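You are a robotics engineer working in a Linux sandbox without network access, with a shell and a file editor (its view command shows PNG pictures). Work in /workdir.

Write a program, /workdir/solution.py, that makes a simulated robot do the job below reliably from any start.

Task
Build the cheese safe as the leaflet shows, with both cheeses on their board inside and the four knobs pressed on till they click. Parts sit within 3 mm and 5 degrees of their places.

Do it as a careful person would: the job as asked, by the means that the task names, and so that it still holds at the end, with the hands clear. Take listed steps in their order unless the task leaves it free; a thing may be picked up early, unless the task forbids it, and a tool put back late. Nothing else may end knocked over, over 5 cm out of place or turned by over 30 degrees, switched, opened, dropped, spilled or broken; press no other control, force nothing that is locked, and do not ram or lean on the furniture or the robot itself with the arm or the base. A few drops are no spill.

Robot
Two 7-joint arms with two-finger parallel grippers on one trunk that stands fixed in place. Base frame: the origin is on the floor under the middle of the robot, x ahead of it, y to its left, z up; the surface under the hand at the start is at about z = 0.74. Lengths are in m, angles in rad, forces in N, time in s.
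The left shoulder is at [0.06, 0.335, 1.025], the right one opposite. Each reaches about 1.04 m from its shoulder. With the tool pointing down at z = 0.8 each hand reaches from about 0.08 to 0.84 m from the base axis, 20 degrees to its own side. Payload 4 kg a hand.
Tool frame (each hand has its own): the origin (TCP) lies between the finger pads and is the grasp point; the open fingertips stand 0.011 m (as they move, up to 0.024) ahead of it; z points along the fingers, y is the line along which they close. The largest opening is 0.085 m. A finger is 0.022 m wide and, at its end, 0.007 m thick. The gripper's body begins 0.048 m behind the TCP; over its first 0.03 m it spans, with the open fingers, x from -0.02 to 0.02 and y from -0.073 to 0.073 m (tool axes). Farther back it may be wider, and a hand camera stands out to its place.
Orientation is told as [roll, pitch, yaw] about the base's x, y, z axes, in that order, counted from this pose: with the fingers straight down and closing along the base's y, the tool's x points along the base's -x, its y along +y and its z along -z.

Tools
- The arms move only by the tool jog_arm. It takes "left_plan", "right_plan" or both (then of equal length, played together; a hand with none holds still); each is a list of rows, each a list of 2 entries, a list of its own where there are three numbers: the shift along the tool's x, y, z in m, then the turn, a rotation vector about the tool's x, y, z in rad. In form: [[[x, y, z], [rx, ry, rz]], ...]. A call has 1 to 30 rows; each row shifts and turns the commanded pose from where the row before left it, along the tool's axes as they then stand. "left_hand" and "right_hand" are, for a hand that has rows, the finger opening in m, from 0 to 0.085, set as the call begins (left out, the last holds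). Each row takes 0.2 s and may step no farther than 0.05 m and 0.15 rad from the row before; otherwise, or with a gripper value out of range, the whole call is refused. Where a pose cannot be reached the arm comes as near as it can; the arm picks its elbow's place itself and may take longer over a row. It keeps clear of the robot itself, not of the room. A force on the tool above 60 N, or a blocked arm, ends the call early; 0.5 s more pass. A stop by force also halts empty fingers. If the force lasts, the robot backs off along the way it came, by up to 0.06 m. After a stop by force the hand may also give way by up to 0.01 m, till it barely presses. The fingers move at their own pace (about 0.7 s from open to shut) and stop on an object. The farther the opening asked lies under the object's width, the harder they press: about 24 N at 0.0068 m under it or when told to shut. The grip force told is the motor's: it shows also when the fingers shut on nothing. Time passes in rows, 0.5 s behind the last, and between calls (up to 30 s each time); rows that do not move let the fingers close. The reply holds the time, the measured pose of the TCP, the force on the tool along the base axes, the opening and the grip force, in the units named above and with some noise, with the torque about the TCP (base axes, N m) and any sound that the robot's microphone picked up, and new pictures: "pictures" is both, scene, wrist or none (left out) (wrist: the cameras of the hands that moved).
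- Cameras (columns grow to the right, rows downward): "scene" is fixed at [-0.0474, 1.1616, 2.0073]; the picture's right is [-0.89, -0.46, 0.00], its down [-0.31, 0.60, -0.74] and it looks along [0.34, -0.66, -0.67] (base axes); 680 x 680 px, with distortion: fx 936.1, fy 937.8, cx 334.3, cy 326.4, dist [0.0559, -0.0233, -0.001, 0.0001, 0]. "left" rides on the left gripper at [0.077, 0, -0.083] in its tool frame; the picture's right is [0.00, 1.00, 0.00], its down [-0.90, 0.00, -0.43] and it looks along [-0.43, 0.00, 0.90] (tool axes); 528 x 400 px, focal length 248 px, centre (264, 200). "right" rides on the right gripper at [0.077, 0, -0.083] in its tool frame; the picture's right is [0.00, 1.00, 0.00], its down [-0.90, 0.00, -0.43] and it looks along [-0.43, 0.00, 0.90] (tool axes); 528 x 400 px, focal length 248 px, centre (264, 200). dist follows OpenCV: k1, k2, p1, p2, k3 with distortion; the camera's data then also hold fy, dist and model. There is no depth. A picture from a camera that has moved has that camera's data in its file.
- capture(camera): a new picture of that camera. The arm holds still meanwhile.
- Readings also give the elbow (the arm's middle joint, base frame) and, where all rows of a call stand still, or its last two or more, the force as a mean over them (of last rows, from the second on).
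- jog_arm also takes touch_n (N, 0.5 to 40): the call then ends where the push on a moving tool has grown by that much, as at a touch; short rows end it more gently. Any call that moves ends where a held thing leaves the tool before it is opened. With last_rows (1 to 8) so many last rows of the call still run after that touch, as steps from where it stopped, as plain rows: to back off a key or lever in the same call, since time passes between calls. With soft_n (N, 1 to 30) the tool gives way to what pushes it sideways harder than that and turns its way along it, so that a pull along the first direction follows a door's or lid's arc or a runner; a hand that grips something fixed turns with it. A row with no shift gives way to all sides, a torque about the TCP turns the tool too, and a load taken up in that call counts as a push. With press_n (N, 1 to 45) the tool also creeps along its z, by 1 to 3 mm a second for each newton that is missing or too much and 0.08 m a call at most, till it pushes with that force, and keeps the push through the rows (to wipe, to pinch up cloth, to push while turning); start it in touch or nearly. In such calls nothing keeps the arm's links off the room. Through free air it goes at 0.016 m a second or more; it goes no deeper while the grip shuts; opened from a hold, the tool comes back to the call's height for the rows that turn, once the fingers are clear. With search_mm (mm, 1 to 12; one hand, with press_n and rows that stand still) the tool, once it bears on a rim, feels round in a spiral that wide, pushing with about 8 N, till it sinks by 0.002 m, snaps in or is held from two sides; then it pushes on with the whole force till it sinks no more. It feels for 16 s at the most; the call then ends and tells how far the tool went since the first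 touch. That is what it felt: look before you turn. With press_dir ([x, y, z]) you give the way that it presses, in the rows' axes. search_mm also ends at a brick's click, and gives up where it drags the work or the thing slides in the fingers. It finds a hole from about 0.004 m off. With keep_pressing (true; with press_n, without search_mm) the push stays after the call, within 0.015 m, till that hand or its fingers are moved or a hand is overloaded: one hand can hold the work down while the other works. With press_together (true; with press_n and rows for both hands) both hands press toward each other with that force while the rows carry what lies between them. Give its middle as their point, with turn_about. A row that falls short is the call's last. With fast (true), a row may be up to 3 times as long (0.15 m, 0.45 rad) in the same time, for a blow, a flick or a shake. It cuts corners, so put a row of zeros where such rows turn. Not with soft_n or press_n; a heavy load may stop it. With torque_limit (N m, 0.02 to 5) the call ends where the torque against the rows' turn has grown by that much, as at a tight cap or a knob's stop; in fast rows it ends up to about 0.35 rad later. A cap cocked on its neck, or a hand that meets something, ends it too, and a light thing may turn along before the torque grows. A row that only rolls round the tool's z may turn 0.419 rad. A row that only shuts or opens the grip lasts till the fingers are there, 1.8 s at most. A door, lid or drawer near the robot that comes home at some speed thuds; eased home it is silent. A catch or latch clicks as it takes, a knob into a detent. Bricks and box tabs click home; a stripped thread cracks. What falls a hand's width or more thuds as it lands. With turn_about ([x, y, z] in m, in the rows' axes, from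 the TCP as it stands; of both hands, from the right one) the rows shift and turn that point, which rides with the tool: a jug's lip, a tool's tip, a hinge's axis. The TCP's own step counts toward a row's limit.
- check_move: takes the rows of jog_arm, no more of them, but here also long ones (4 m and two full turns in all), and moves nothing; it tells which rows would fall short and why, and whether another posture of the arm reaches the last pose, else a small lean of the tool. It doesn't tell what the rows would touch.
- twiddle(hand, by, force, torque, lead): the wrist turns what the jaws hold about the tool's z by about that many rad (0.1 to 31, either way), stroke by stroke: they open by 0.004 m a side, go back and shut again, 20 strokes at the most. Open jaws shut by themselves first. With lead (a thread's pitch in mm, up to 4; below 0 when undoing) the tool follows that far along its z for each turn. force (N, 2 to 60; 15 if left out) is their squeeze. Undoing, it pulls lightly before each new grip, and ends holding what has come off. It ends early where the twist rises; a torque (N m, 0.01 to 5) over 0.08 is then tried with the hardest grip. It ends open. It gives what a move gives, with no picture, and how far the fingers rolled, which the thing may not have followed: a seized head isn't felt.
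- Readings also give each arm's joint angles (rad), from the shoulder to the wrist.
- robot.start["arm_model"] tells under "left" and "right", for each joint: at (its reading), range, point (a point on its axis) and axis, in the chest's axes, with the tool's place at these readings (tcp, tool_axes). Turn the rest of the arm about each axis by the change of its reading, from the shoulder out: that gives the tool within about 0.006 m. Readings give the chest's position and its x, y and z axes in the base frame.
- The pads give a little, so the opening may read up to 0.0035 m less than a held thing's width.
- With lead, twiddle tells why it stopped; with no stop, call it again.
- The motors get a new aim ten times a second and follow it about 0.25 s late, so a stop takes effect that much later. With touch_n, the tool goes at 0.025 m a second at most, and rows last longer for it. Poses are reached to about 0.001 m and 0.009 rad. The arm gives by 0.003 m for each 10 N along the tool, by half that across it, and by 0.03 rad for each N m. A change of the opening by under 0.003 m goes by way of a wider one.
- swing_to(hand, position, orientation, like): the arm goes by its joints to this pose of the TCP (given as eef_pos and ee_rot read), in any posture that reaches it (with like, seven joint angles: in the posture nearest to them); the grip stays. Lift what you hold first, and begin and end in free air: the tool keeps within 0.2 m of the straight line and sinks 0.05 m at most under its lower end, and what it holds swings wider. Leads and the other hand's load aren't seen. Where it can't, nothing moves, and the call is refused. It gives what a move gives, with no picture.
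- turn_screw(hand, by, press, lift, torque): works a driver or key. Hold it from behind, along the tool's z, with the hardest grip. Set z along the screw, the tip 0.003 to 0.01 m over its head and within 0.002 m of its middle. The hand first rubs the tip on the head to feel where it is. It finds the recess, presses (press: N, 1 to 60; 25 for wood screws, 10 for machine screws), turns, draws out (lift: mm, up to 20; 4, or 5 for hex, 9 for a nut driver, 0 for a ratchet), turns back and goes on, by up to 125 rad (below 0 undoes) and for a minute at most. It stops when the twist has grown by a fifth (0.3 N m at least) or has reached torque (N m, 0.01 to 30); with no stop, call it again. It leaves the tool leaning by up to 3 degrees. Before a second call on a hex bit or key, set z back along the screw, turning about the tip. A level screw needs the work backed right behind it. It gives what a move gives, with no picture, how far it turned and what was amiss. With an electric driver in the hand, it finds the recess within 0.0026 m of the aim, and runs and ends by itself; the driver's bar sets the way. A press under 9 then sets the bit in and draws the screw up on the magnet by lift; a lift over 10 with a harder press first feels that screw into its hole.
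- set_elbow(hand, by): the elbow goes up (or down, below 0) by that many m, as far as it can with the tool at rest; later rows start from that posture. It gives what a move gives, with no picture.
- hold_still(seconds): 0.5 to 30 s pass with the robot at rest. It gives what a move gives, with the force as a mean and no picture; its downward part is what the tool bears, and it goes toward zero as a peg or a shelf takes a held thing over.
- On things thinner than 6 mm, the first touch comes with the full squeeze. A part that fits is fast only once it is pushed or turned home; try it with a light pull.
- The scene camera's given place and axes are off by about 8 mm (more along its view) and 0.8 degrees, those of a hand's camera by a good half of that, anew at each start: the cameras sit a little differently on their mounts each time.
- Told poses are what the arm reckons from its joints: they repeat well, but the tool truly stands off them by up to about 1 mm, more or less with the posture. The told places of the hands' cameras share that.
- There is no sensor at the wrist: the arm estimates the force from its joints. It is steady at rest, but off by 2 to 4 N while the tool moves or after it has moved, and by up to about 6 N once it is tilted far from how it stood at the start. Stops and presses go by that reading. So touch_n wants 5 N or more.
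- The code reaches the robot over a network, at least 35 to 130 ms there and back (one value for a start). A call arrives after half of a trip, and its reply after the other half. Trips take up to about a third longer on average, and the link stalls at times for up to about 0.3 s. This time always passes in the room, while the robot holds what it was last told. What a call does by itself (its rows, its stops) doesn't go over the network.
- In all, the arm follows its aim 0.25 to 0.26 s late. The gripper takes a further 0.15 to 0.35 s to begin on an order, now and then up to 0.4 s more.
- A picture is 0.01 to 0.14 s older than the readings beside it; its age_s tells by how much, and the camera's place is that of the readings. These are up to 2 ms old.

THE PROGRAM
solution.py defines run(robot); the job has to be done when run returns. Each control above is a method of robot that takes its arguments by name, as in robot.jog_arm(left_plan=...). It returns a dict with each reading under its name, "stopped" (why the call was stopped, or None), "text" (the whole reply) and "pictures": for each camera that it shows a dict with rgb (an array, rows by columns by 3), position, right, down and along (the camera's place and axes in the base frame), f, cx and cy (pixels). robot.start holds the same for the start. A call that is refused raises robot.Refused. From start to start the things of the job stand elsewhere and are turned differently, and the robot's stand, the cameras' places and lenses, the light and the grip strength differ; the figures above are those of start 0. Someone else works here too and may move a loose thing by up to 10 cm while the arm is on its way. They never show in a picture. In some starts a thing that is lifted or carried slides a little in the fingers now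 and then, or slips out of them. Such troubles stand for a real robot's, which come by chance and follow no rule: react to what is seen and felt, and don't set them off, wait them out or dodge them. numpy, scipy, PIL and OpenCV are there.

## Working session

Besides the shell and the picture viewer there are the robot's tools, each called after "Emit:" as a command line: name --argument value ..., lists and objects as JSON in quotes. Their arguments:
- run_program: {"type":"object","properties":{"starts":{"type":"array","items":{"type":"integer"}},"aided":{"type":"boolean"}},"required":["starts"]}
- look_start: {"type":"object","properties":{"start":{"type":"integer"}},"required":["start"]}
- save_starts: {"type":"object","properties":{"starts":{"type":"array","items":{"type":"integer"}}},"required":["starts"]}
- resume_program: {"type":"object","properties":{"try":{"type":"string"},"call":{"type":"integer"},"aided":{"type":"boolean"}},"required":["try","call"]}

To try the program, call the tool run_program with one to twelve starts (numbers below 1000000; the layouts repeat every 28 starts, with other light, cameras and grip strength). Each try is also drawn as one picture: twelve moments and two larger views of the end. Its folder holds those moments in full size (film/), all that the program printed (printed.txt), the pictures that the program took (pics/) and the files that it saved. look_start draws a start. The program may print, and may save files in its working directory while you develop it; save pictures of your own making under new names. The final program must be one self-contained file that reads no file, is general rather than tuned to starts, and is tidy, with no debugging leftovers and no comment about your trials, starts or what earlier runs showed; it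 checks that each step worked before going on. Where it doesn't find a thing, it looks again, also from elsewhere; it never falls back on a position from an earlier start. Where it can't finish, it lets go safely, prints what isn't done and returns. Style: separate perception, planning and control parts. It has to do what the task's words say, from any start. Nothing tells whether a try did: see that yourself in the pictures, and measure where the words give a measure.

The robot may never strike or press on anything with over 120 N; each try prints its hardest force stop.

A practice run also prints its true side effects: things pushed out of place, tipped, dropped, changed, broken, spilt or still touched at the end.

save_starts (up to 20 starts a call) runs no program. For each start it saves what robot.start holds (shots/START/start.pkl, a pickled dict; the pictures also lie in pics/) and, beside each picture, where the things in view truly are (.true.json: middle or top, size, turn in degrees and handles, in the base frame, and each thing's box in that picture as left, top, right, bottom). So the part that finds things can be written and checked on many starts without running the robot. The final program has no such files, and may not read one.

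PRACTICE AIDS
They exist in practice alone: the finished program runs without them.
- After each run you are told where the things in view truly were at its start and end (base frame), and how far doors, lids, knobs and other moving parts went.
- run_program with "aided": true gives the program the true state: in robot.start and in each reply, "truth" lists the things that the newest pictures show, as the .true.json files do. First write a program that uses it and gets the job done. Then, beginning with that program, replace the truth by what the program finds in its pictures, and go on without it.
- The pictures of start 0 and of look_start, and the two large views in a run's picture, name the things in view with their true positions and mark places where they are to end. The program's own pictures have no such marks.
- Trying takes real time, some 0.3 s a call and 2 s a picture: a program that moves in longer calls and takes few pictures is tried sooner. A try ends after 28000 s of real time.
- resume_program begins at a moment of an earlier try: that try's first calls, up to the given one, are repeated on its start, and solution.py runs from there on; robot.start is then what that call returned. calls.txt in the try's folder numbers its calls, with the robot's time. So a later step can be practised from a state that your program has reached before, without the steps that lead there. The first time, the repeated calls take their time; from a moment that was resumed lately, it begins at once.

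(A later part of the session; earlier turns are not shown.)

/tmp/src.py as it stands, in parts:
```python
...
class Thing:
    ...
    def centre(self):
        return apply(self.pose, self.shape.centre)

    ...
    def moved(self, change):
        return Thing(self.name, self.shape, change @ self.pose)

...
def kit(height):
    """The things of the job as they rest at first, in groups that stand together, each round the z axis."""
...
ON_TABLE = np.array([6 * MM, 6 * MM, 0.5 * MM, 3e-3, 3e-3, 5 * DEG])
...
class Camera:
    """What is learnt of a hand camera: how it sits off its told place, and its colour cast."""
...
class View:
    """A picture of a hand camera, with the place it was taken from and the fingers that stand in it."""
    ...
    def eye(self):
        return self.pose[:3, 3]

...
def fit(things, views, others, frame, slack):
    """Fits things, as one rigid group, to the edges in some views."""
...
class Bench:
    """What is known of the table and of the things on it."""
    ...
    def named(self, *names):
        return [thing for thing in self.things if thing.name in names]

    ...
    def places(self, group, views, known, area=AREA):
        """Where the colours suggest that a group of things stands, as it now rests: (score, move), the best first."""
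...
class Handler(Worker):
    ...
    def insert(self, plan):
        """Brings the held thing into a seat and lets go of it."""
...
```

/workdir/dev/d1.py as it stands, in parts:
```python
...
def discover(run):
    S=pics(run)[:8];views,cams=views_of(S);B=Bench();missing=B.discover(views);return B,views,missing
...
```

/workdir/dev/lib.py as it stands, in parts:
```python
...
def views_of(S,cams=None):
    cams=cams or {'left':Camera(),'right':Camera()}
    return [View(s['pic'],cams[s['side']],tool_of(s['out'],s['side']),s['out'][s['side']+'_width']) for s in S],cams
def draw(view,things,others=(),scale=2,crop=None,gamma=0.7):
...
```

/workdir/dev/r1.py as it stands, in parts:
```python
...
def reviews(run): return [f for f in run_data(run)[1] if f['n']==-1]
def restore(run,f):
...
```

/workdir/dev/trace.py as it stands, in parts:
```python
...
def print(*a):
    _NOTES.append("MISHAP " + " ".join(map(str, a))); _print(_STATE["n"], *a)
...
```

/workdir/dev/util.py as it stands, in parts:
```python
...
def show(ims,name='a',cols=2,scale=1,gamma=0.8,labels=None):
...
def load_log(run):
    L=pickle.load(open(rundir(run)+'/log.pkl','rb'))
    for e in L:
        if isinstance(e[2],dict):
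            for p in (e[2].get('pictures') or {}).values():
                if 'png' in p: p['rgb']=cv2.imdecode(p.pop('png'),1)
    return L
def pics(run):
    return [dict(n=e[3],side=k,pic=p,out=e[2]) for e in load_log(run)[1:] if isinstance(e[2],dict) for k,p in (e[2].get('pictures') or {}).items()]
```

```bash
cd /workdir; sed -n 330,570p dev/src/60_job.py; cat dev/trace.py
```

```text
        self.carry()
        if seat.name != "roof":
            self.see_seat(seat)
        self.see_load()
        slid = np.greater(gap(self.load.actual.pads, plan.grip.pads), (3 * MM, 3 * DEG)).any()
        if slid and not self.planner.allows(plan, self.load.actual):
            return False
        self.line_up(plan, skew)
        self.lower(plan)
        return True

    def insert(self, plan):
        """Brings the held thing into a seat and lets go of it."""
        thing, seat = plan.thing, plan.seat
        self.use(plan.arm)
        for skew in (0, 0.008, -0.008):
            try:
                if not self.try_seat(plan, skew):
                    break
                thing.pose, thing.holder, seat.part = seat.spun(plan.spin), seat.carrier, thing
                thing.fallen = thing.astray = tilt_of(thing.pose) > 0.2
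                return self.let_go(plan)
            except Mishap as mishap:
                if not self.load:
                    raise
                print(f"{mishap}; trying again")
                self.arm.lift(max(seat.hover - self.still_up(seat), 5 * MM), pace=0.01)
                self.carry()
                if seat.carrier and seat.carrier.astray:
                    self.arm.lift(0.06, look=True)
                    self.carry()
                    self.bench.relocate(seat.carrier, [self.arm.view], 0.13)
                    seat.carrier.astray = False
        raise Mishap(f"the {seat.name} can't be put in")

    def let_go(self, pick):
        """Opens the fingers, draws them off the thing and looks at it."""
        self.arm.open(pick.grip.opening)
        self.load = None
        self.arm.lift(pick.thing.skin[:, 2].max() - self.arm.tool[2, 3] + 58 * MM, look=True)

    def put_away(self):
        """Puts the held thing into its rack or on the table, or at least sets it down without a fall."""
        thing, _, grip, _ = self.load
        with suppress(Mishap):
            if plan := self.planner.stowage(self.arm, self.load):
                self.insert(plan)
        thing.astray = True
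        if self.load:
            self.arm.lift(self.bench.height - thing.skin[:, 2].min(), touch_n=6)
            self.carry()
            self.let_go(Pick(0, self.arm, thing, grip))

    def bring(self, plan):
        """Carries a transfer through; the hands are empty afterwards, come what may."""
        thing = plan.thing
        thing.haunts = thing.haunt, replace(thing, pose=plan.seat.spun(plan.spin), holder=plan.seat.carrier).haunt
        try:
            self.take(plan.giver or plan)
            plan.seat.part = None
            if plan.giver:
                self.hand_over(plan)
            self.insert(plan)
        finally:
            if self.load:
                self.put_away()

    def poke(self, pick, shift):
        """Pushes a thing over the table with shut fingers, and finds it again."""
        self.reach(pick)
        start = self.arm.tool
        self.arm.follow(shifted(self.arm.aim, shift + 10 * MM * unit(shift)), touch_n=7)
        pick.thing.pose = shifted(pick.thing.pose, (self.arm.tool - start)[:3, 3] - 10 * MM * unit(shift))
        self.arm.follow(shifted(self.arm.aim, -3 * MM * unit(shift)), self.arm.linkage.eased(shifted(self.arm.aim, 0.07 * Z)))
        self.search(pick.thing)

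    def slide(self, carrier, shift):
        """Slides the base or a rack over the table by a part that sits in it."""
        back, plans = inverse(carrier.pose), []
        for part in self.bench.family(carrier)[1:]:
            if part.shape.symmetry:
                there = Seat(part.name, carrier, back @ shifted(part.pose, shift))
                plans.append(self.planner.transfer(self.arms, [part], there, HANDLING[part.name].grips, 0))
        plan = min(filter(None, plans), key=lambda plan: plan.cost, default=None)
        if plan is None:
            raise Mishap(f"the {carrier.name} can't be shifted")
        self.reach(plan)
        self.arm.shut()
        way, goal = unit(shift), carrier.pose[:3, 3] + shift
        for _ in range(3):
            rest = (goal - carrier.pose[:3, 3]) @ way
            if rest > 1.5 * MM:
                self.arm.follow(shifted(self.arm.aim, rest * way), pace=0.005, look=True)
                self.bench.move(carrier, pose(rest * way))
                self.bench.track(carrier, [self.arm.view], lead=0)
        self.arm.follow(shifted(self.arm.aim, -3 * MM * way))
        self.let_go(plan)
        self.see(plan.thing)


class Builder(Handler):
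    """Takes the leaflet's steps one by one, looking before and after each."""

    TRIES = 9

    def __init__(self, robot):
        super().__init__(robot)
        self.seats = []
        self.homes = {}

    @property
    def open_seats(self):
        return [seat for seat in self.seats if not seat.done]

    def loose_parts(self, name):
        return [thing for thing in self.bench.named(name) if all(seat.part is not thing for seat in self.seats)]

    def bring_nearer(self, base):
        """Slides the base nearer, by the board in it, if the arms can't reach all seats; tells whether it did."""
        shift = self.planner.base_shift(self.arms, base, self.open_seats) if self.seats[0].done else 0 * X
        if shift.any():
            self.slide(base, shift)
        return shift.any()

    def clear_way(self, seat, parts):
        """Slides a rack aside where it bars the way to a part, or else pushes the part into the open."""
        racks = [rack for rack in self.bench.named("post rack", "panel rack") if len(self.bench.family(rack)) > 1]
        if clearing := self.planner.way_clearing(self.arms, parts, seat, racks):
            self.homes.setdefault(clearing[0], clearing[0].centre)
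            self.slide(*clearing)
        elif poke := first(self.planner.poke(self.arms, part) for part in parts if not part.holder):
            self.poke(*poke)
        else:
            raise Mishap(f"no {seat.name} can be brought to its place")

    def tidy(self):
        """Slides the racks back that have been moved aside by more than a little."""
        while self.homes:
            rack, home = self.homes.popitem()
            if np.linalg.norm(home - rack.centre) > 0.045:
                self.slide(rack, (home - rack.centre) * (X + Y))

    def choose(self, seat):
        """Plans the next move for a seat: with the part that is in it already, a fallen one, or any loose one."""
        def rescue(things):
            return first(self.planner.rescue(self.arms, thing, seat) for thing in things)

        for _ in range(4):
            parts = [seat.part] if seat.part else self.loose_parts(seat.name)
            fallen, standing = [part for part in parts if part.fallen], [part for part in parts if not part.fallen]
            if plan := rescue(fallen) or self.planner.transfer(self.arms, standing, seat, HANDLING[seat.name].grips):
                return plan
            if not self.bring_nearer(seat.carrier):
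                if plan := rescue(standing):
                    return plan
                self.clear_way(seat, parts)
        raise Mishap(f"the way to a {seat.name} is still barred")

    def clicked(self, seat, sounds):
        """Whether a knob is fast, by what was heard meanwhile; a pop that isn't its own puts the other knobs in doubt."""
        fast = seat.clicked
        for sound in sounds:
            if sound == "pop" and not fast:
                for other in self.seats:
                    other.done &= other.name != "knob"
            fast = {"snap": True, "pop": False}.get(sound, fast)
        return fast

    def fill(self, seat):
        """Brings a part into a seat, or a step nearer to it, and checks how it sits."""
        if seat is self.seats[1]:
            self.bring_nearer(seat.carrier)
        plan = self.choose(seat)
        if plan.seat.name == "roof" and plan.seat is seat and not seat.part:
            self.use(plan.arm)
            self.travel(shifted(seat.spun(plan.spin) @ plan.grip.tool, 24 * MM * Z), plan.grip.opening)
            self.see_seat(seat)
        plan.arm.sounds.clear()
        try:
            self.bring(plan)
        finally:
            seat.clicked = seat.name == "knob" and self.clicked(seat, plan.arm.sounds)
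        found = self.bench.track(plan.thing, self.views())
        if not (found.good and found.support > (0.5 if seat.name == "cheese" else 0.6) and plan.seat.holds(plan.thing)):
            raise Mishap(f"the {seat.name} needs a closer look", plan.thing)
        if plan.seat is seat:
            if seat.name == "knob" and not seat.clicked:
                raise Mishap("the knob didn't click")
            seat.done = True
            self.tidy()

    def take_stock(self):
        """Notes which seats hold their parts, after things have been found anew."""
        for seat in self.seats:
            if seat.done and seat.holds(seat.part, 5 * MM, 6 * DEG):
                continue
            if seat.part and not seat.holds(seat.part, 15 * MM, 30 * DEG):
                seat.part, seat.clicked = None, False
            for part in self.loose_parts(seat.name):
                if not seat.part and seat.holds(part, 15 * MM, 30 * DEG):
                    seat.part = part
            if seat.part:
                seat.part.holder, seat.part.fallen = seat.carrier, False
            seat.done = bool(seat.part and seat.holds(seat.part, 3.5 * MM, 6 * DEG) and (seat.clicked or seat.name != "knob"))

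    def build(self):
        self.survey(self.bench.discover)
        self.seats, tries = leaflet_seats(self.bench.named("base")[0]), Counter()
        while self.open_seats:
            seat = self.open_seats[0]
            tries[seat] += 1
            if tries[seat] > self.TRIES:
                raise Mishap(f"giving up on a {seat.name}")
            try:
                self.fill(seat)
            except Mishap as mishap:
                print(f"{mishap}; looking again")
                for thing in self.bench.things:
                    if thing.astray:
                        self.search(thing)
                if tries[seat] in (4, 7):
                    self.survey(self.bench.review)
                self.take_stock()


def run(robot):
    builder = Builder(robot)
    try:
        builder.build()
    except Mishap as mishap:
        print(mishap)
    for arm in (builder.helper, builder.arm):
        with suppress(Mishap):
            builder.park(arm)
    left = [seat.name for seat in builder.open_seats] if builder.seats else list(PARTS)
    print("not in place: " + ", ".join(left) if left else "the cheese safe is built")


# ---- dev only: logging and replay ----
import pickle as _pickle, os as _os, time as _time, traceback as _traceback
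_NOTES = []; _FITS = []; _STATE = {'n': 0}
class _Trace:
    def __init__(s, robot, replay=None, upto=0):
        s._r = robot; s.Refused = robot.Refused; s.log = []; s.pre = []
        s.start = robot.start
        if replay:
            import sys; sys.path.insert(0, '/workdir/dev')
            from util import load_log
            old = load_log(replay); s.start = old[0][2]; s.pre = [e for e in old[1:] if e[3] <= upto]
        s.n = 0; s.log.append(('start', {}, s._slim(s.start), 0))
    def _slim(s, o):
        if not isinstance(o, dict): return o
        o = dict(o)
        if o.get('pictures'):
            o['pictures'] = {k: {**{a: b for a, b in p.items() if a != 'rgb'}, 'png': cv2.imencode('.png', p['rgb'])[1]} for k, p in o['pictures'].items()}
        return o
    def __getattr__(s, name):
        def call(**kw):
            s.n += 1; _STATE['n'] = s.n
            if s.pre:
                e = s.pre.pop(0); assert e[0] == name, (e[0], name, s.n); o = e[2]
                if isinstance(o, str): s.log.append((name, kw, o, s.n)); raise s.Refused(o)
            else:
                try: o = getattr(s._r, name)(**kw)
                except s.Refused as error:
                    s.log.append((name, kw, str(error), s.n)); _NOTES.append(f'{s.n} REFUSED {error}'); raise
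            s.log.append((name, kw, s._slim(o), s.n))
            side = kw.get('hand') or ('left' if 'left_plan' in kw else 'right')
            extra = {k: v for k, v in kw.items() if not k.endswith('_plan') and k not in ('hand', 'position', 'orientation', 'like', 'press_dir')}
            known = ('time', 'left_', 'right_', 'chest ', 'picture', 'left joints', 'right joints', 'stopped')
            text = [l for l in o['text'].split('\n') if l and not l.startswith(known)]
            _NOTES.append(f"{s.n} {name[:3]} {side[0]} t{o['time']:.0f} r{len(kw.get(side + '_plan', ()))} p{o[side + '_eef_pos']} F{o[side + '_force']} w{o[side + '_width']} g{o[side + '_finger_force']} q3 {o[side + '_joint angles'][2]:.2f} "
                          + ' '.join(f'{k[-5:]}={v:.4g}' if not isinstance(v, str) else v for k, v in extra.items()) + f" {(o['stopped'] or '').replace('the force on the tool changed by as much as was asked', 'TOUCH').split('; the commanded')[0]} {text or ''}")
            if o.get('truth'): _STATE['truth'] = o['truth']
            if o.get('truth') and o.get('pictures') and o[side + '_finger_force'] > 1 and _STATE.get('held'):
                T = pose(o[side + '_eef_pos'], Rotation.from_euler('xyz', o[side + '_ee_rot']).as_matrix() @ np.diag([-1., 1, -1]))
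                th = _STATE['held']; c = apply(T @ inverse(th.grip.tool), th.thing.shape.centre)
                tr = o['truth']; tr = tr['things'] if isinstance(tr, dict) else tr
                m = [t for t in tr if th.thing.name.split()[-1] in t['name'].split()[-1:]]
                if m:
                    t = min(m, key=lambda t: np.linalg.norm(t['centre'] - c))
                    _NOTES.append(f"     TRUE {(T[:3, :3].T @ (t['centre'] - c) * 1e3).round()} tilt {t['tilt']}")
            return o
        return call
_fit = fit
def fit(things, views, others, frame, slack):
    f = _fit(things, views, others, frame, slack)
    if _STATE['n'] >= 19 and not _STATE.get('quiet'):
        pack = lambda ts: [(t.name, t.pose.copy()) for t in ts]
        if slack is not SLID and slack is not SUNK:
            _FITS.append(dict(n=views[-1].n, ns=[v.n for v in views], things=pack(things), others=pack(others), frame=frame.copy(), slack=slack, change=f.change, support=f.support, mount=views[-1].camera.mount, told=views[-1].told))
            local = inverse(frame) @ f.change @ frame
            _NOTES.append(f"     fit {things[0].name}+{len(things) - 1} v{len(views)} {f.support:.2f}/{f.samples} d{(local[:3, 3] * 1e3).round(1)} r{(turn_vector(local[:3, :3]) * 1e3).round()}")
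    return f
def _wrap(cls, name):
    def deco(g):
        old = getattr(cls, name); setattr(cls, name, lambda s, *a, **k: g(old, s, *a, **k))
    return deco
@_wrap(View, '__init__')
def _(old, s, *a): old(s, *a); s.n = _STATE['n']
_print = print
def print(*a):
    _NOTES.append("MISHAP " + " ".join(map(str, a))); _print(_STATE["n"], *a)
def _grip(p): return f"{p.arm.side} pitch {np.arcsin(np.clip(p.grip.pads[2, 0], -1, 1)) / DEG:.0f} cost {p.cost:.2f}h{p.grip.pads[2, 3] * 1e3:.0f}"
@_wrap(Handler, 'bring')
def _(old, s, plan):
    _NOTES.append(f"PLAN {plan.thing.name} {_grip(plan)}")
    if plan.giver or plan.seat not in s.seats: _NOTES.append(f"VIA {plan.seat.carrier and plan.seat.carrier.name} {plan.seat.goal[:3, 3].round(3)} tilt {tilt_of(plan.seat.goal):.1f}" + (f" giver {_grip(plan.giver)} pinch {plan.giver.grip.outward} at {plan.meeting[:3, 3].round(2)}" if plan.giver else ""))
    return old(s, plan)
@_wrap(Handler, 'poke')
def _(old, s, pick, shift): _NOTES.append(f"VIA poke {pick.thing.name} {pick.arm.side} {shift.round(3)}"); return old(s, pick, shift)
@_wrap(Handler, 'slide')
def _(old, s, carrier, shift): _NOTES.append(f"VIA slide {carrier.name} {shift.round(3)}"); return old(s, carrier, shift)
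@_wrap(Handler, 'gripped')
def _(old, s, pick): _STATE['held'] = pick; return old(s, pick)
@_wrap(Handler, 'see_load')
def _(old, s):
    old(s); e = s.load.hold @ s.load.grip.pads; e = inverse(pads_in_tool(s.load.grip.width)) @ e
    _NOTES.append(f"     HOLD d{(e[:3, 3] / MM).round(1)} r{(turn_vector(e[:3, :3]) * 1e3).round()}")
@_wrap(Handler, 'lower')
def _(old, s, plan):
    old(s, plan); seat = plan.seat; s.carry(); _NOTES.append(f"INSERT {seat.name} off {((s.load.thing.centre - apply(seat.goal, s.load.thing.shape.centre)) / MM).round(1)}")
@_wrap(Bench, 'review')
def _(old, s, views, *a):
    _FITS.append(dict(n=-1, ns=[v.n for v in views], bench=[(t.name, t.pose.copy(), t.holder and s.things.index(t.holder), t.fallen, t.astray, [(h and s.things.index(h), p) for h, p in t.haunts]) for t in s.things], outline=s.outline, height=s.height, mounts=[v.camera.mount for v in views], balance=[v.camera.balance for v in views]))
    _STATE['quiet'] = True; r = old(s, views, *a); _STATE['quiet'] = False; return r
@_wrap(Bench, 'recover')
def _(old, s, part, views):
    r = old(s, part, views); _NOTES.append(f"FOUND {part.name} {r} {part.centre.round(3)} tilt {tilt_of(part.pose) / DEG:.0f} fallen {part.fallen} holder {part.holder and part.holder.name}"); return r
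# fault injection: _FAULTS maps "name count" to "drop" or "slide"
_COUNT = Counter()
@_wrap(Handler, 'take')
def _(old, s, pick):
    _COUNT[pick.thing.name] += 1; _STATE['fault'] = _FAULTS.get(f"{pick.thing.name} {_COUNT[pick.thing.name]}"); return old(s, pick)
@_wrap(Arm, 'shut')
def _(old, s):
    if _STATE.get('fault') != 'slide': return old(s)
    _STATE['fault'] = None; aim = s.aim; rng = np.random.default_rng(int(s.tool[0, 3] * 1e4))
    up, a = rng.uniform(6, 17) * MM, rng.uniform(-0.15, 0.15); _NOTES.append(f"FAULT slide {up / MM:.0f} {a:.2f}")
    s.follow(turned(shifted(aim, up * Z), a * aim[:3, 1], aim[:3, 3])); old(s); s.tool = aim
@_wrap(Worker, 'move')
def _(old, s, *path, **k):
    if not (s.load and _STATE.get('fault') == 'drop' and len(path) > 4): return old(s, *path, **k)
    _STATE['fault'] = None; rng = np.random.default_rng(int(s.arm.tool[0, 3] * 1e4)); cut = int(rng.uniform(0.05, 0.9) * len(path)); _NOTES.append(f"FAULT drop at {cut}/{len(path)}")
    s.arm.follow(*path[:cut + 1], pace=k.get('pace'), rest=0); s.arm.follow(*path[cut + 1:cut + 5], opening=s.load.grip.width + 0.02, pace=k.get('pace'), rest=1); s.arm.squeeze = 0; s.carry()
_run = run
def run(robot):
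    t = _Trace(robot, *_RESUME)
    if 'random' in _FAULTS:
        rng = np.random.default_rng(int(t.start['pictures']['left']['rgb'].sum())); drops, slides = _FAULTS['random']
        keys = ['board 1', 'cheese 1', 'cheese 2', 'post 1', 'post 2', 'post 3', 'post 4', 'short panel 1', 'short panel 2', 'long panel 1', 'long panel 2', 'roof 1', 'knob 1', 'knob 2', 'knob 3', 'knob 4']
        for i, k in enumerate(rng.permutation(keys)[:drops + slides]): _FAULTS[str(k)] = 'drop' if i < drops else 'slide'
        _NOTES.append(f'FAULTS {_FAULTS}')
    _STATE['t'] = t; t0 = _time.time(); c0 = _time.process_time()
    try: _run(t)
    except Exception: print(_traceback.format_exc()[-900:])
    finally:
        _pickle.dump(t.log, open('log.pkl', 'wb')); _pickle.dump(_FITS, open('fits.pkl', 'wb'))
        open('notes.txt', 'w').write('\n'.join(_NOTES) + '\n')
        print('calls', t.n, 'real %.0f cpu %.0f' % (_time.time() - t0, _time.process_time() - c0))
```

```bash
cd /workdir/dev; cat lib.py; echo ------; cat r1.py; echo ------; cat util.py; echo -----; cat ins.sh; cat q1.py; cat d1.py
```

```text
import glob,time
from util import *
from layouts import truth
exec(compile(''.join(open(f).read() for f in sorted(glob.glob('/workdir/dev/src/*.py'))),'/tmp/src.py','exec'))
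open('/tmp/src.py','w').write(''.join(open(f).read() for f in sorted(glob.glob('/workdir/dev/src/*.py'))))
RUNS=['010_start35','010_start47','010_start52']+[f'011_start{n}' for n in (29,33,39,43,45,48,51,54)]
def tool_of(o,side): return pose(o[side+'_eef_pos'],Rotation.from_euler('xyz',o[side+'_ee_rot']).as_matrix()@np.diag([-1.,1,-1]))
def views_of(S,cams=None):
    cams=cams or {'left':Camera(),'right':Camera()}
    return [View(s['pic'],cams[s['side']],tool_of(s['out'],s['side']),s['out'][s['side']+'_width']) for s in S],cams
def draw(view,things,others=(),scale=2,crop=None,gamma=0.7):
    im=cv2.resize((255*(view.rgb/255)**gamma).astype(np.uint8),None,fx=scale,fy=scale,interpolation=cv2.INTER_CUBIC)
    e=Edges(view,things,others,3)
    if len(e.points):
        _,tr=e.nearest(np.zeros(len(e.points)),0.8);uv=view.project(e.points)
        for u,t in zip(uv,tr): cv2.circle(im,tuple(np.round(((u+.5)*scale-.5)*16).astype(int).tolist()),12,(0,255,255) if t>.4 else (255,0,255),-1,cv2.LINE_AA,4)
        if crop:
            c=np.clip(((uv.min(0)+uv.max(0))/2).astype(int),crop,view.size-crop);im=im[(c[1]-crop)*scale:(c[1]+crop)*scale,(c[0]-crop)*scale:(c[0]+crop)*scale]
    return im
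SHAPES={'base':BASE,'post':POST,'short panel':PANELS[100],'long panel':PANELS[148],'board':BOARD,'cheese':CHEESE,'roof':ROOF,'knob':KNOB,'post rack':POST_RACK,'panel rack':PANEL_RACK,'leaflet':LEAFLET}
_C={}
def run_data(run):
    if run not in _C: _C[run]=({s['n']:s for s in pics(run)},pickle.load(open(rundir(run)+'/fits.pkl','rb')))
    return _C[run]
def unpack(L): return [Thing(n,SHAPES[n],p.copy()) for n,p in L]
def view_at(run,n):
    P,F=run_data(run);s=P[n];cam=Camera();cam.balance=np.ones(3,np.float32)
    c=[f for f in F if f['n'] in P and P[f['n']]['side']==s['side']]
    if c: cam.mount=min(c,key=lambda f:abs(f['n']-n))['mount']
    return View(s['pic'],cam,tool_of(s['out'],s['side']),s['out'][s['side']+'_width'])
def fits_at(run,n): return [f for f in run_data(run)[1] if f['n']==n]
def overlay(run,n,scale=2,at=None,half=(132,100),dots=True,gamma=.7,only=None):
    v=view_at(run,n);im=cv2.resize((255*(v.rgb/255)**gamma).astype(np.uint8),None,fx=scale,fy=scale,interpolation=cv2.INTER_CUBIC)
    for i,f in enumerate(fits_at(run,n) if dots else []):
        if only is not None and i not in only: continue
        e=Edges(v,[t.moved(f['change']) for t in unpack(f['things'])],unpack(f['others']),3)
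        if not len(e.points): continue
        _,tr=e.nearest(np.zeros(len(e.points)),0.8)
        for u,t in zip(v.project(e.points),tr): cv2.circle(im,tuple(np.round(((u+.5)*scale-.5)*16).astype(int).tolist()),14,(0,255,255) if t>.4 else (255,0,255),-1,cv2.LINE_AA,4)
    if at is not None:
        c=np.clip(np.array(at,int),half,v.size-half);im=im[(c[1]-half[1])*scale:(c[1]+half[1])*scale,(c[0]-half[0])*scale:(c[0]+half[0])*scale]
    return im
------
# offline: replay the reviews of a run
from lib import *
from p1 import NAMES,A
import sys
def reviews(run): return [f for f in run_data(run)[1] if f['n']==-1]
def restore(run,f):
    P=run_data(run)[0];B=Bench();B.outline=f['outline'];B.height=f['height']
    B.things=[Thing(b[0],SHAPES[b[0]],b[1].copy(),None,b[3],b[4]) for b in f['bench']]
    for t,b in zip(B.things,f['bench']):
        t.holder=None if b[2] is None else B.things[b[2]]
        if len(b)>5: t.haunts=[(None if h is None else B.things[h],p) for h,p in b[5]]
    views=[]
    for n,m,bal in zip(f['ns'],f['mounts'],f['balance']):
        s=P[n];c=Camera();c.mount,c.balance=m,bal;views.append(View(s['pic'],c,tool_of(s['out'],s['side']),s['out'][s['side']+'_width']))
    T=[]
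    for n in f['ns']:
        tr=P[n]['out'].get('truth') or [];T+=tr['things'] if isinstance(tr,dict) else tr
    return B,views,T
def err(t,T):
    m=[x for x in T if NAMES[x['name']]==t.name]
    if not m: return '?'
    x=min(m,key=lambda x:np.linalg.norm(t.centre-x['centre']));return f"{np.linalg.norm(t.centre-x['centre'])*1e3:.0f}mm t{tilt_of(t.pose)/DEG:.0f}/{x['tilt']}"
def arms_of(run): st=load_log(run)[0][2];return [A(st,'left'),A(st,'right')]
if __name__=='__main__':
  for run in sys.argv[1:]:
    for f in reviews(run):
        B,views,T=restore(run,f)
        for part in [t for t in B.things if t.astray and t.name in PARTS]:
            t0=time.time();S=sorted(B.sightings(part,views),key=lambda x:-x[0])[:3]
            print(run[4:],f['ns'][0],len(views),part.name,' '.join(f'[{m:.2f} {err(t,T)}]' for m,t in S),f'{time.time()-t0:.0f}s',flush=True)
------
import pickle,numpy as np,cv2
def shots(run):
    L=pickle.load(open(f'/workdir/runs/{run}/log.pkl','rb'));out=[]
    for e in L:
        for k,p in (e['out'].get('pictures') or {}).items():
            out.append(dict(tag=e['tag'],side=k,pic=p,out=e['out']))
    return out
def show(ims,name='a',cols=2,scale=1,gamma=0.8,labels=None):
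    o=[]
    for i,im in enumerate(ims):
        im=(255*(im/255.)**gamma).astype(np.uint8)
        im=cv2.resize(np.ascontiguousarray(im[...,::-1]),None,fx=scale,fy=scale,interpolation=cv2.INTER_CUBIC)
        cv2.putText(im,str(labels[i] if labels is not None else i),(4,18),0,0.6,(0,0,255),2);o.append(im)
    H=max(x.shape[0] for x in o);W=max(x.shape[1] for x in o)
    o=[cv2.copyMakeBorder(x,0,H-x.shape[0],0,W-x.shape[1],0) for x in o]
    while len(o)%cols:o.append(o[0]*0)
    cv2.imwrite(f'/workdir/dev/{name}.png',np.vstack([np.hstack(o[i:i+cols]) for i in range(0,len(o),cols)]))
import glob
def rundir(run):
    return glob.glob(f'/workdir/runs/{int(run):03d}_*')[0] if str(run).isdigit() else f'/workdir/runs/{run}'
def load_log(run):
    L=pickle.load(open(rundir(run)+'/log.pkl','rb'))
    for e in L:
        if isinstance(e[2],dict):
            for p in (e[2].get('pictures') or {}).values():
                if 'png' in p: p['rgb']=cv2.imdecode(p.pop('png'),1)
    return L
def pics(run):
    return [dict(n=e[3],side=k,pic=p,out=e[2]) for e in load_log(run)[1:] if isinstance(e[2],dict) for k,p in (e[2].get('pictures') or {}).items()]
-----
#!/bin/bash
# compact summary of insertions in runs
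for d in "$@"; do echo "== $d"; python3 - "$d" <<'P'
import sys,re
out=[]
for l in open(f'/workdir/runs/{sys.argv[1]}/notes.txt'):
    l=l.rstrip()
    if l.startswith('PLAN'): w=l.split();out.append('\n'+w[1][:2]+' '+w[-5][0]+w[-3]+':')
    elif l.startswith('INSERT'):
        t=' '+re.sub(r'\s+',' ',l[l.index('['):])
        if out[-1]!=t: out.append(t)
    elif l.startswith('MISHAP'): out.append(' !'+l[7:70].replace('; looking again','').replace('; trying again','.'))
    elif l.startswith(('VIA','FOUND','FAULT')): out.append(' {'+re.sub(r'\s+',' ',l)+'}')
    else:
        m=re.search(r'F\[.*, (.*?)\] w',l)
        if 'ch_mm' in l: out.append(' S')
        if 'heard' in l: out.append(' <'+re.search(r"heard: ([^']*)",l).group(1)+'>'+l.split()[0])
print(''.join(out).replace('\n',' | '))
P
done
from util import *
import sys
L=load_log(sys.argv[1]);a,b=int(sys.argv[2]),int(sys.argv[3]);keys=sys.argv[4:]
for e in L:
    if a<=e[3]<=b and isinstance(e[2],dict) and e[2].get('truth') and e[2].get('pictures'):
        tr=e[2]['truth'];tr=tr['things'] if isinstance(tr,dict) else tr
        print(e[3],' | '.join(f"{t['name'].split()[0][:5]} {np.round(np.array(t['centre'])*1e3).astype(int).tolist()} y{t['yaw']:.0f} t{t['tilt']}" for t in tr if any(k in t['name'] for k in keys)))
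# offline discover on logged surveys, compared with the truth at the start
from lib import *
import sys
from p1 import NAMES
def truth_of(run):
    o=load_log(run)[0][2];tr=o.get('truth')
    if tr: return tr['things'] if isinstance(tr,dict) else tr
    return truth(int(run.split('start')[1])%28)
def discover(run):
    S=pics(run)[:8];views,cams=views_of(S);B=Bench();missing=B.discover(views);return B,views,missing
def report(run,B,views,missing):
    out=[]
    for t in truth_of(run):
        n=NAMES[t['name']];c=np.array(t['centre']);m=min(B.named(n),key=lambda x:np.linalg.norm(x.centre-c),default=None)
        if m is None: out.append(n+' none');continue
        d=np.linalg.norm((m.centre-c)[:2])*1e3;s=m.shape.symmetry;a=abs(wrapped(s*(yaw_of(m.pose)-t['yaw']*DEG)))/max(s,1)/DEG
        if d>3 or a>3: out.append(f'{n} {d:.0f}mm {a:.0f}deg')
    sup=' '.join(f"{t.name[:2]}{fit(B.family(t),views,B.besides(*B.family(t)),t.pose,UNMOVED).support*100:.0f}" for t in B.things if not t.holder)
    print(run,missing,out,sup,flush=True)
if __name__=='__main__':
    for run in sys.argv[1:]: report(run,*discover(run))
```

```bash
cd /workdir; grep -nE "MISHAP|FOUND|FAULT|PLAN|VIA" runs/026_start146/notes.txt | cut -c1-220; ls runs/026_start146; ls runs | tail -20
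```

```text
1:FAULTS {'random': [3, 1], 'board 1': 'drop', 'long panel 2': 'drop', 'post 4': 'drop', 'cheese 2': 'slide'}
20:PLAN board right pitch 0 cost 0.01h22
31:FAULT drop at 3/15
34:MISHAP the board fell out of the fingers; looking again
45:FOUND board True [ 0.504 -0.321  0.759] tilt 0 fallen False holder None
55:FOUND board True [ 0.504 -0.321  0.759] tilt 0 fallen False holder None
56:PLAN board right pitch 5 cost 0.02h22
93:PLAN cheese right pitch 0 cost 0.08h14
134:MISHAP no cheese can be brought to its place; looking again
135:MISHAP no cheese can be brought to its place; looking again
136:MISHAP no cheese can be brought to its place; looking again
137:MISHAP no cheese can be brought to its place; looking again
157:MISHAP no cheese can be brought to its place; looking again
158:MISHAP no cheese can be brought to its place; looking again
159:MISHAP no cheese can be brought to its place; looking again
178:MISHAP no cheese can be brought to its place; looking again
179:MISHAP no cheese can be brought to its place; looking again
180:MISHAP giving up on a cheese
182:MISHAP not in place: cheese, post, post, post, post, short panel, short panel, long panel, long panel, roof, knob, knob, knob, knob
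calls.txt
film
film.png
fits.pkl
log.pkl
notes.txt
pics
printed.txt
solution.py
025_start116
025_start120
025_start127
025_start129
025_start130
025_start131
025_start136
025_start138
026_start140
026_start141
026_start142
026_start143
026_start144
026_start145
026_start146
026_start147
026_start148
026_start149
026_start150
026_start151
```

```bash
cd /workdir/dev; cat > /tmp/a.py <<'E'
import sys; sys.path.insert(0,'/workdir/dev')
from r1 import *
run='026_start146'
for f in reviews(run):
    print(f['ns'],[(b[0],b[1][:3,3].round(3).tolist(),b[4]) for b in f['bench'] if b[0]=='cheese'])
B,views,T=restore(run,reviews(run)[0])
print(B.outline)
import d1
B,views,m=d1.discover(run);print(m,[t.centre.round(3) for t in B.named('cheese')])
E
OMP_NUM_THREADS=1 python /tmp/a.py; head -24 /workdir/runs/026_start146/notes.txt | cut -c1-200
```

```text
[30, 32, 36] [('cheese', [0.613, -0.595, 0.741], False), ('cheese', [1.072, -0.155, 0.741], False)]
[38, 42, 45] [('cheese', [0.614, -0.596, 0.741], False), ('cheese', [1.072, -0.155, 0.741], False)]
[78, 80, 82, 84, 87, 89, 91, 93] [('cheese', [0.588, -0.112, 0.779], np.False_), ('cheese', [1.072, -0.155, 0.741], False)]
[96, 98, 100, 102, 105, 107, 109, 111] [('cheese', [0.587, -0.112, 0.778], np.False_), ('cheese', [1.071, -0.156, 0.741], False)]
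[[ 0.34599996 -0.798     ]
 [ 1.099      -0.798     ]
 [ 1.099       0.51      ]
 [ 0.34599996  0.51      ]]
[] [array([ 0.613, -0.596,  0.756]), array([ 0.828, -0.537,  0.756])]
FAULTS {'random': [3, 1], 'board 1': 'drop', 'long panel 2': 'drop', 'post 4': 'drop', 'cheese 2': 'slide'}
1 swi r t8 r0 p[0.3595, -0.5604, 1.0802] F[1.3, -0.6, -0.1] w0.0851 g0.0 q3 -0.08   
2 swi l t16 r0 p[0.6197, 0.2105, 1.1203] F[-1.1, -0.8, 1.8] w0.0851 g0.0 q3 -0.04   
3 jog l t17 r1 p[0.6201, 0.2103, 1.1201] F[-0.2, 0.1, -0.3] w0.0851 g0.1 q3 -0.04 wrist  
4 swi l t23 r0 p[0.6601, 0.1696, 1.0396] F[-0.9, -0.9, 1.3] w0.0851 g0.0 q3 -0.02   
5 jog l t24 r1 p[0.6603, 0.1697, 1.04] F[-1.2, -1.1, 1.8] w0.0851 g0.0 q3 -0.02 wrist  
6 swi l t34 r0 p[0.62, 0.1101, 1.0201] F[0.7, -1.7, 1.1] w0.0851 g0.0 q3 0.03   
7 jog l t35 r1 p[0.62, 0.11, 1.0198] F[0.0, -1.1, 1.1] w0.0851 g0.1 q3 0.02 wrist  
8 swi l t47 r0 p[0.5602, 0.0302, 1.0202] F[-0.6, -0.5, -1.0] w0.0851 g0.1 q3 -0.02   
9 jog l t48 r1 p[0.5602, 0.0302, 1.0202] F[-0.7, -0.8, -1.1] w0.0851 g0.1 q3 -0.02 wrist  
10 swi l t54 r0 p[0.3596, 0.5605, 1.08] F[-0.6, -2.4, -0.7] w0.0851 g0.0 q3 0.04   
11 swi r t57 r0 p[0.6201, -0.3594, 1.12] F[0.4, -0.7, 1.1] w0.0851 g0.0 q3 -0.02   
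12 jog r t58 r1 p[0.6198, -0.3599, 1.1199] F[-0.7, -1.1, 0.7] w0.0851 g0.1 q3 -0.02 wrist  
13 swi r t63 r0 p[0.6599, -0.3202, 1.0397] F[1.0, -0.6, -1.0] w0.0851 g0.0 q3 -0.04   
14 jog r t64 r1 p[0.6599, -0.3202, 1.04] F[0.9, -0.9, -0.6] w0.0851 g0.1 q3 -0.04 wrist  
15 swi r t74 r0 p[0.6202, -0.2595, 1.0202] F[0.4, -1.8, 0.6] w0.0851 g0.0 q3 0.04   
16 jog r t75 r1 p[0.6201, -0.2594, 1.0202] F[0.2, -1.6, 1.0] w0.0851 g0.1 q3 0.04 wrist  
17 swi r t87 r0 p[0.5602, -0.1797, 1.0198] F[-0.5, -0.7, -1.0] w0.0851 g0.1 q3 0.01   
18 jog r t88 r1 p[0.5601, -0.1797, 1.0199] F[-0.5, -0.8, -0.9] w0.0851 g0.1 q3 0.01 wrist  
PLAN board right pitch 0 cost 0.01h22
19 jog r t125 r26 p[0.4738, -0.3717, 1.0199] F[-0.6, -0.8, 0.1] w0.0381 g0.0 q3 0.74 _hand=0.038  
20 jog r t133 r6 p[0.4737, -0.3724, 0.8256] F[1.1, 0.0, 0.0] w0.0377 g0.0 q3 0.58 uch_n=12 wrist  
     fit board+0 v1 0.74/84 d[ 0.9 -0.8 -0.3] r[-1. -0.  2.]
     fit board+0 v1 0.74/84 d[ 0.9 -0.8 -0.3] r[-1. -0.  2.]
```

```bash
cd /workdir/dev; cat > /tmp/a.py <<'E'
import sys; sys.path.insert(0,'/workdir/dev')
from r1 import *
run='026_start146'
st=load_log(run)[0][2]
cams={s:Camera() for s in ('left','right')}
for s in cams: View(st['pictures'][s],cams[s],np.eye(4),0.085)
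print({s:c.balance for s,c in cams.items()})
views,_=views_of(pics(run)[:8],cams);B=Bench();print(B.discover(views),[t.centre.round(3) for t in B.named('cheese')])
print({s:c.balance for s,c in views_of(pics(run)[:8])[1].items()})
known=[t for t in B.things if t.name not in('cheese','knob')]
g=kit(B.height)[6]
for sc,mv in B.places(g,views,known)[:6]:
    m=[t.moved(mv) for t in g];f=fit(m,views,known,m[0].pose,ON_TABLE);print(round(sc,2),mv[:2,3].round(3),round(f.support,2),f.samples)
show([draw(v,B.named('cheese'),known,scale=1) for v in views],cols=3)
E
OMP_NUM_THREADS=1 python /tmp/a.py
```

```text
{'left': array([0.005     , 0.00477528, 0.00446809], dtype=float32), 'right': array([0.00515464, 0.00491329, 0.00456522], dtype=float32)}
[] [array([ 0.613, -0.595,  0.756]), array([ 1.072, -0.155,  0.756])]
{'left': array([0.0052356 , 0.00505952, 0.00488372], dtype=float32), 'right': array([0.00584795, 0.00574324, 0.0056    ], dtype=float32)}
0.41 [ 0.796 -0.417] 0.27 301
0.41 [ 1.06  -0.153] 0.44 94
0.38 [ 0.799 -0.282] 0.32 471
0.35 [ 0.82  -0.057] 0.31 411
0.35 [ 0.61 -0.6 ] 0.66 214
0.35 [ 0.799 -0.444] 0.21 300
```

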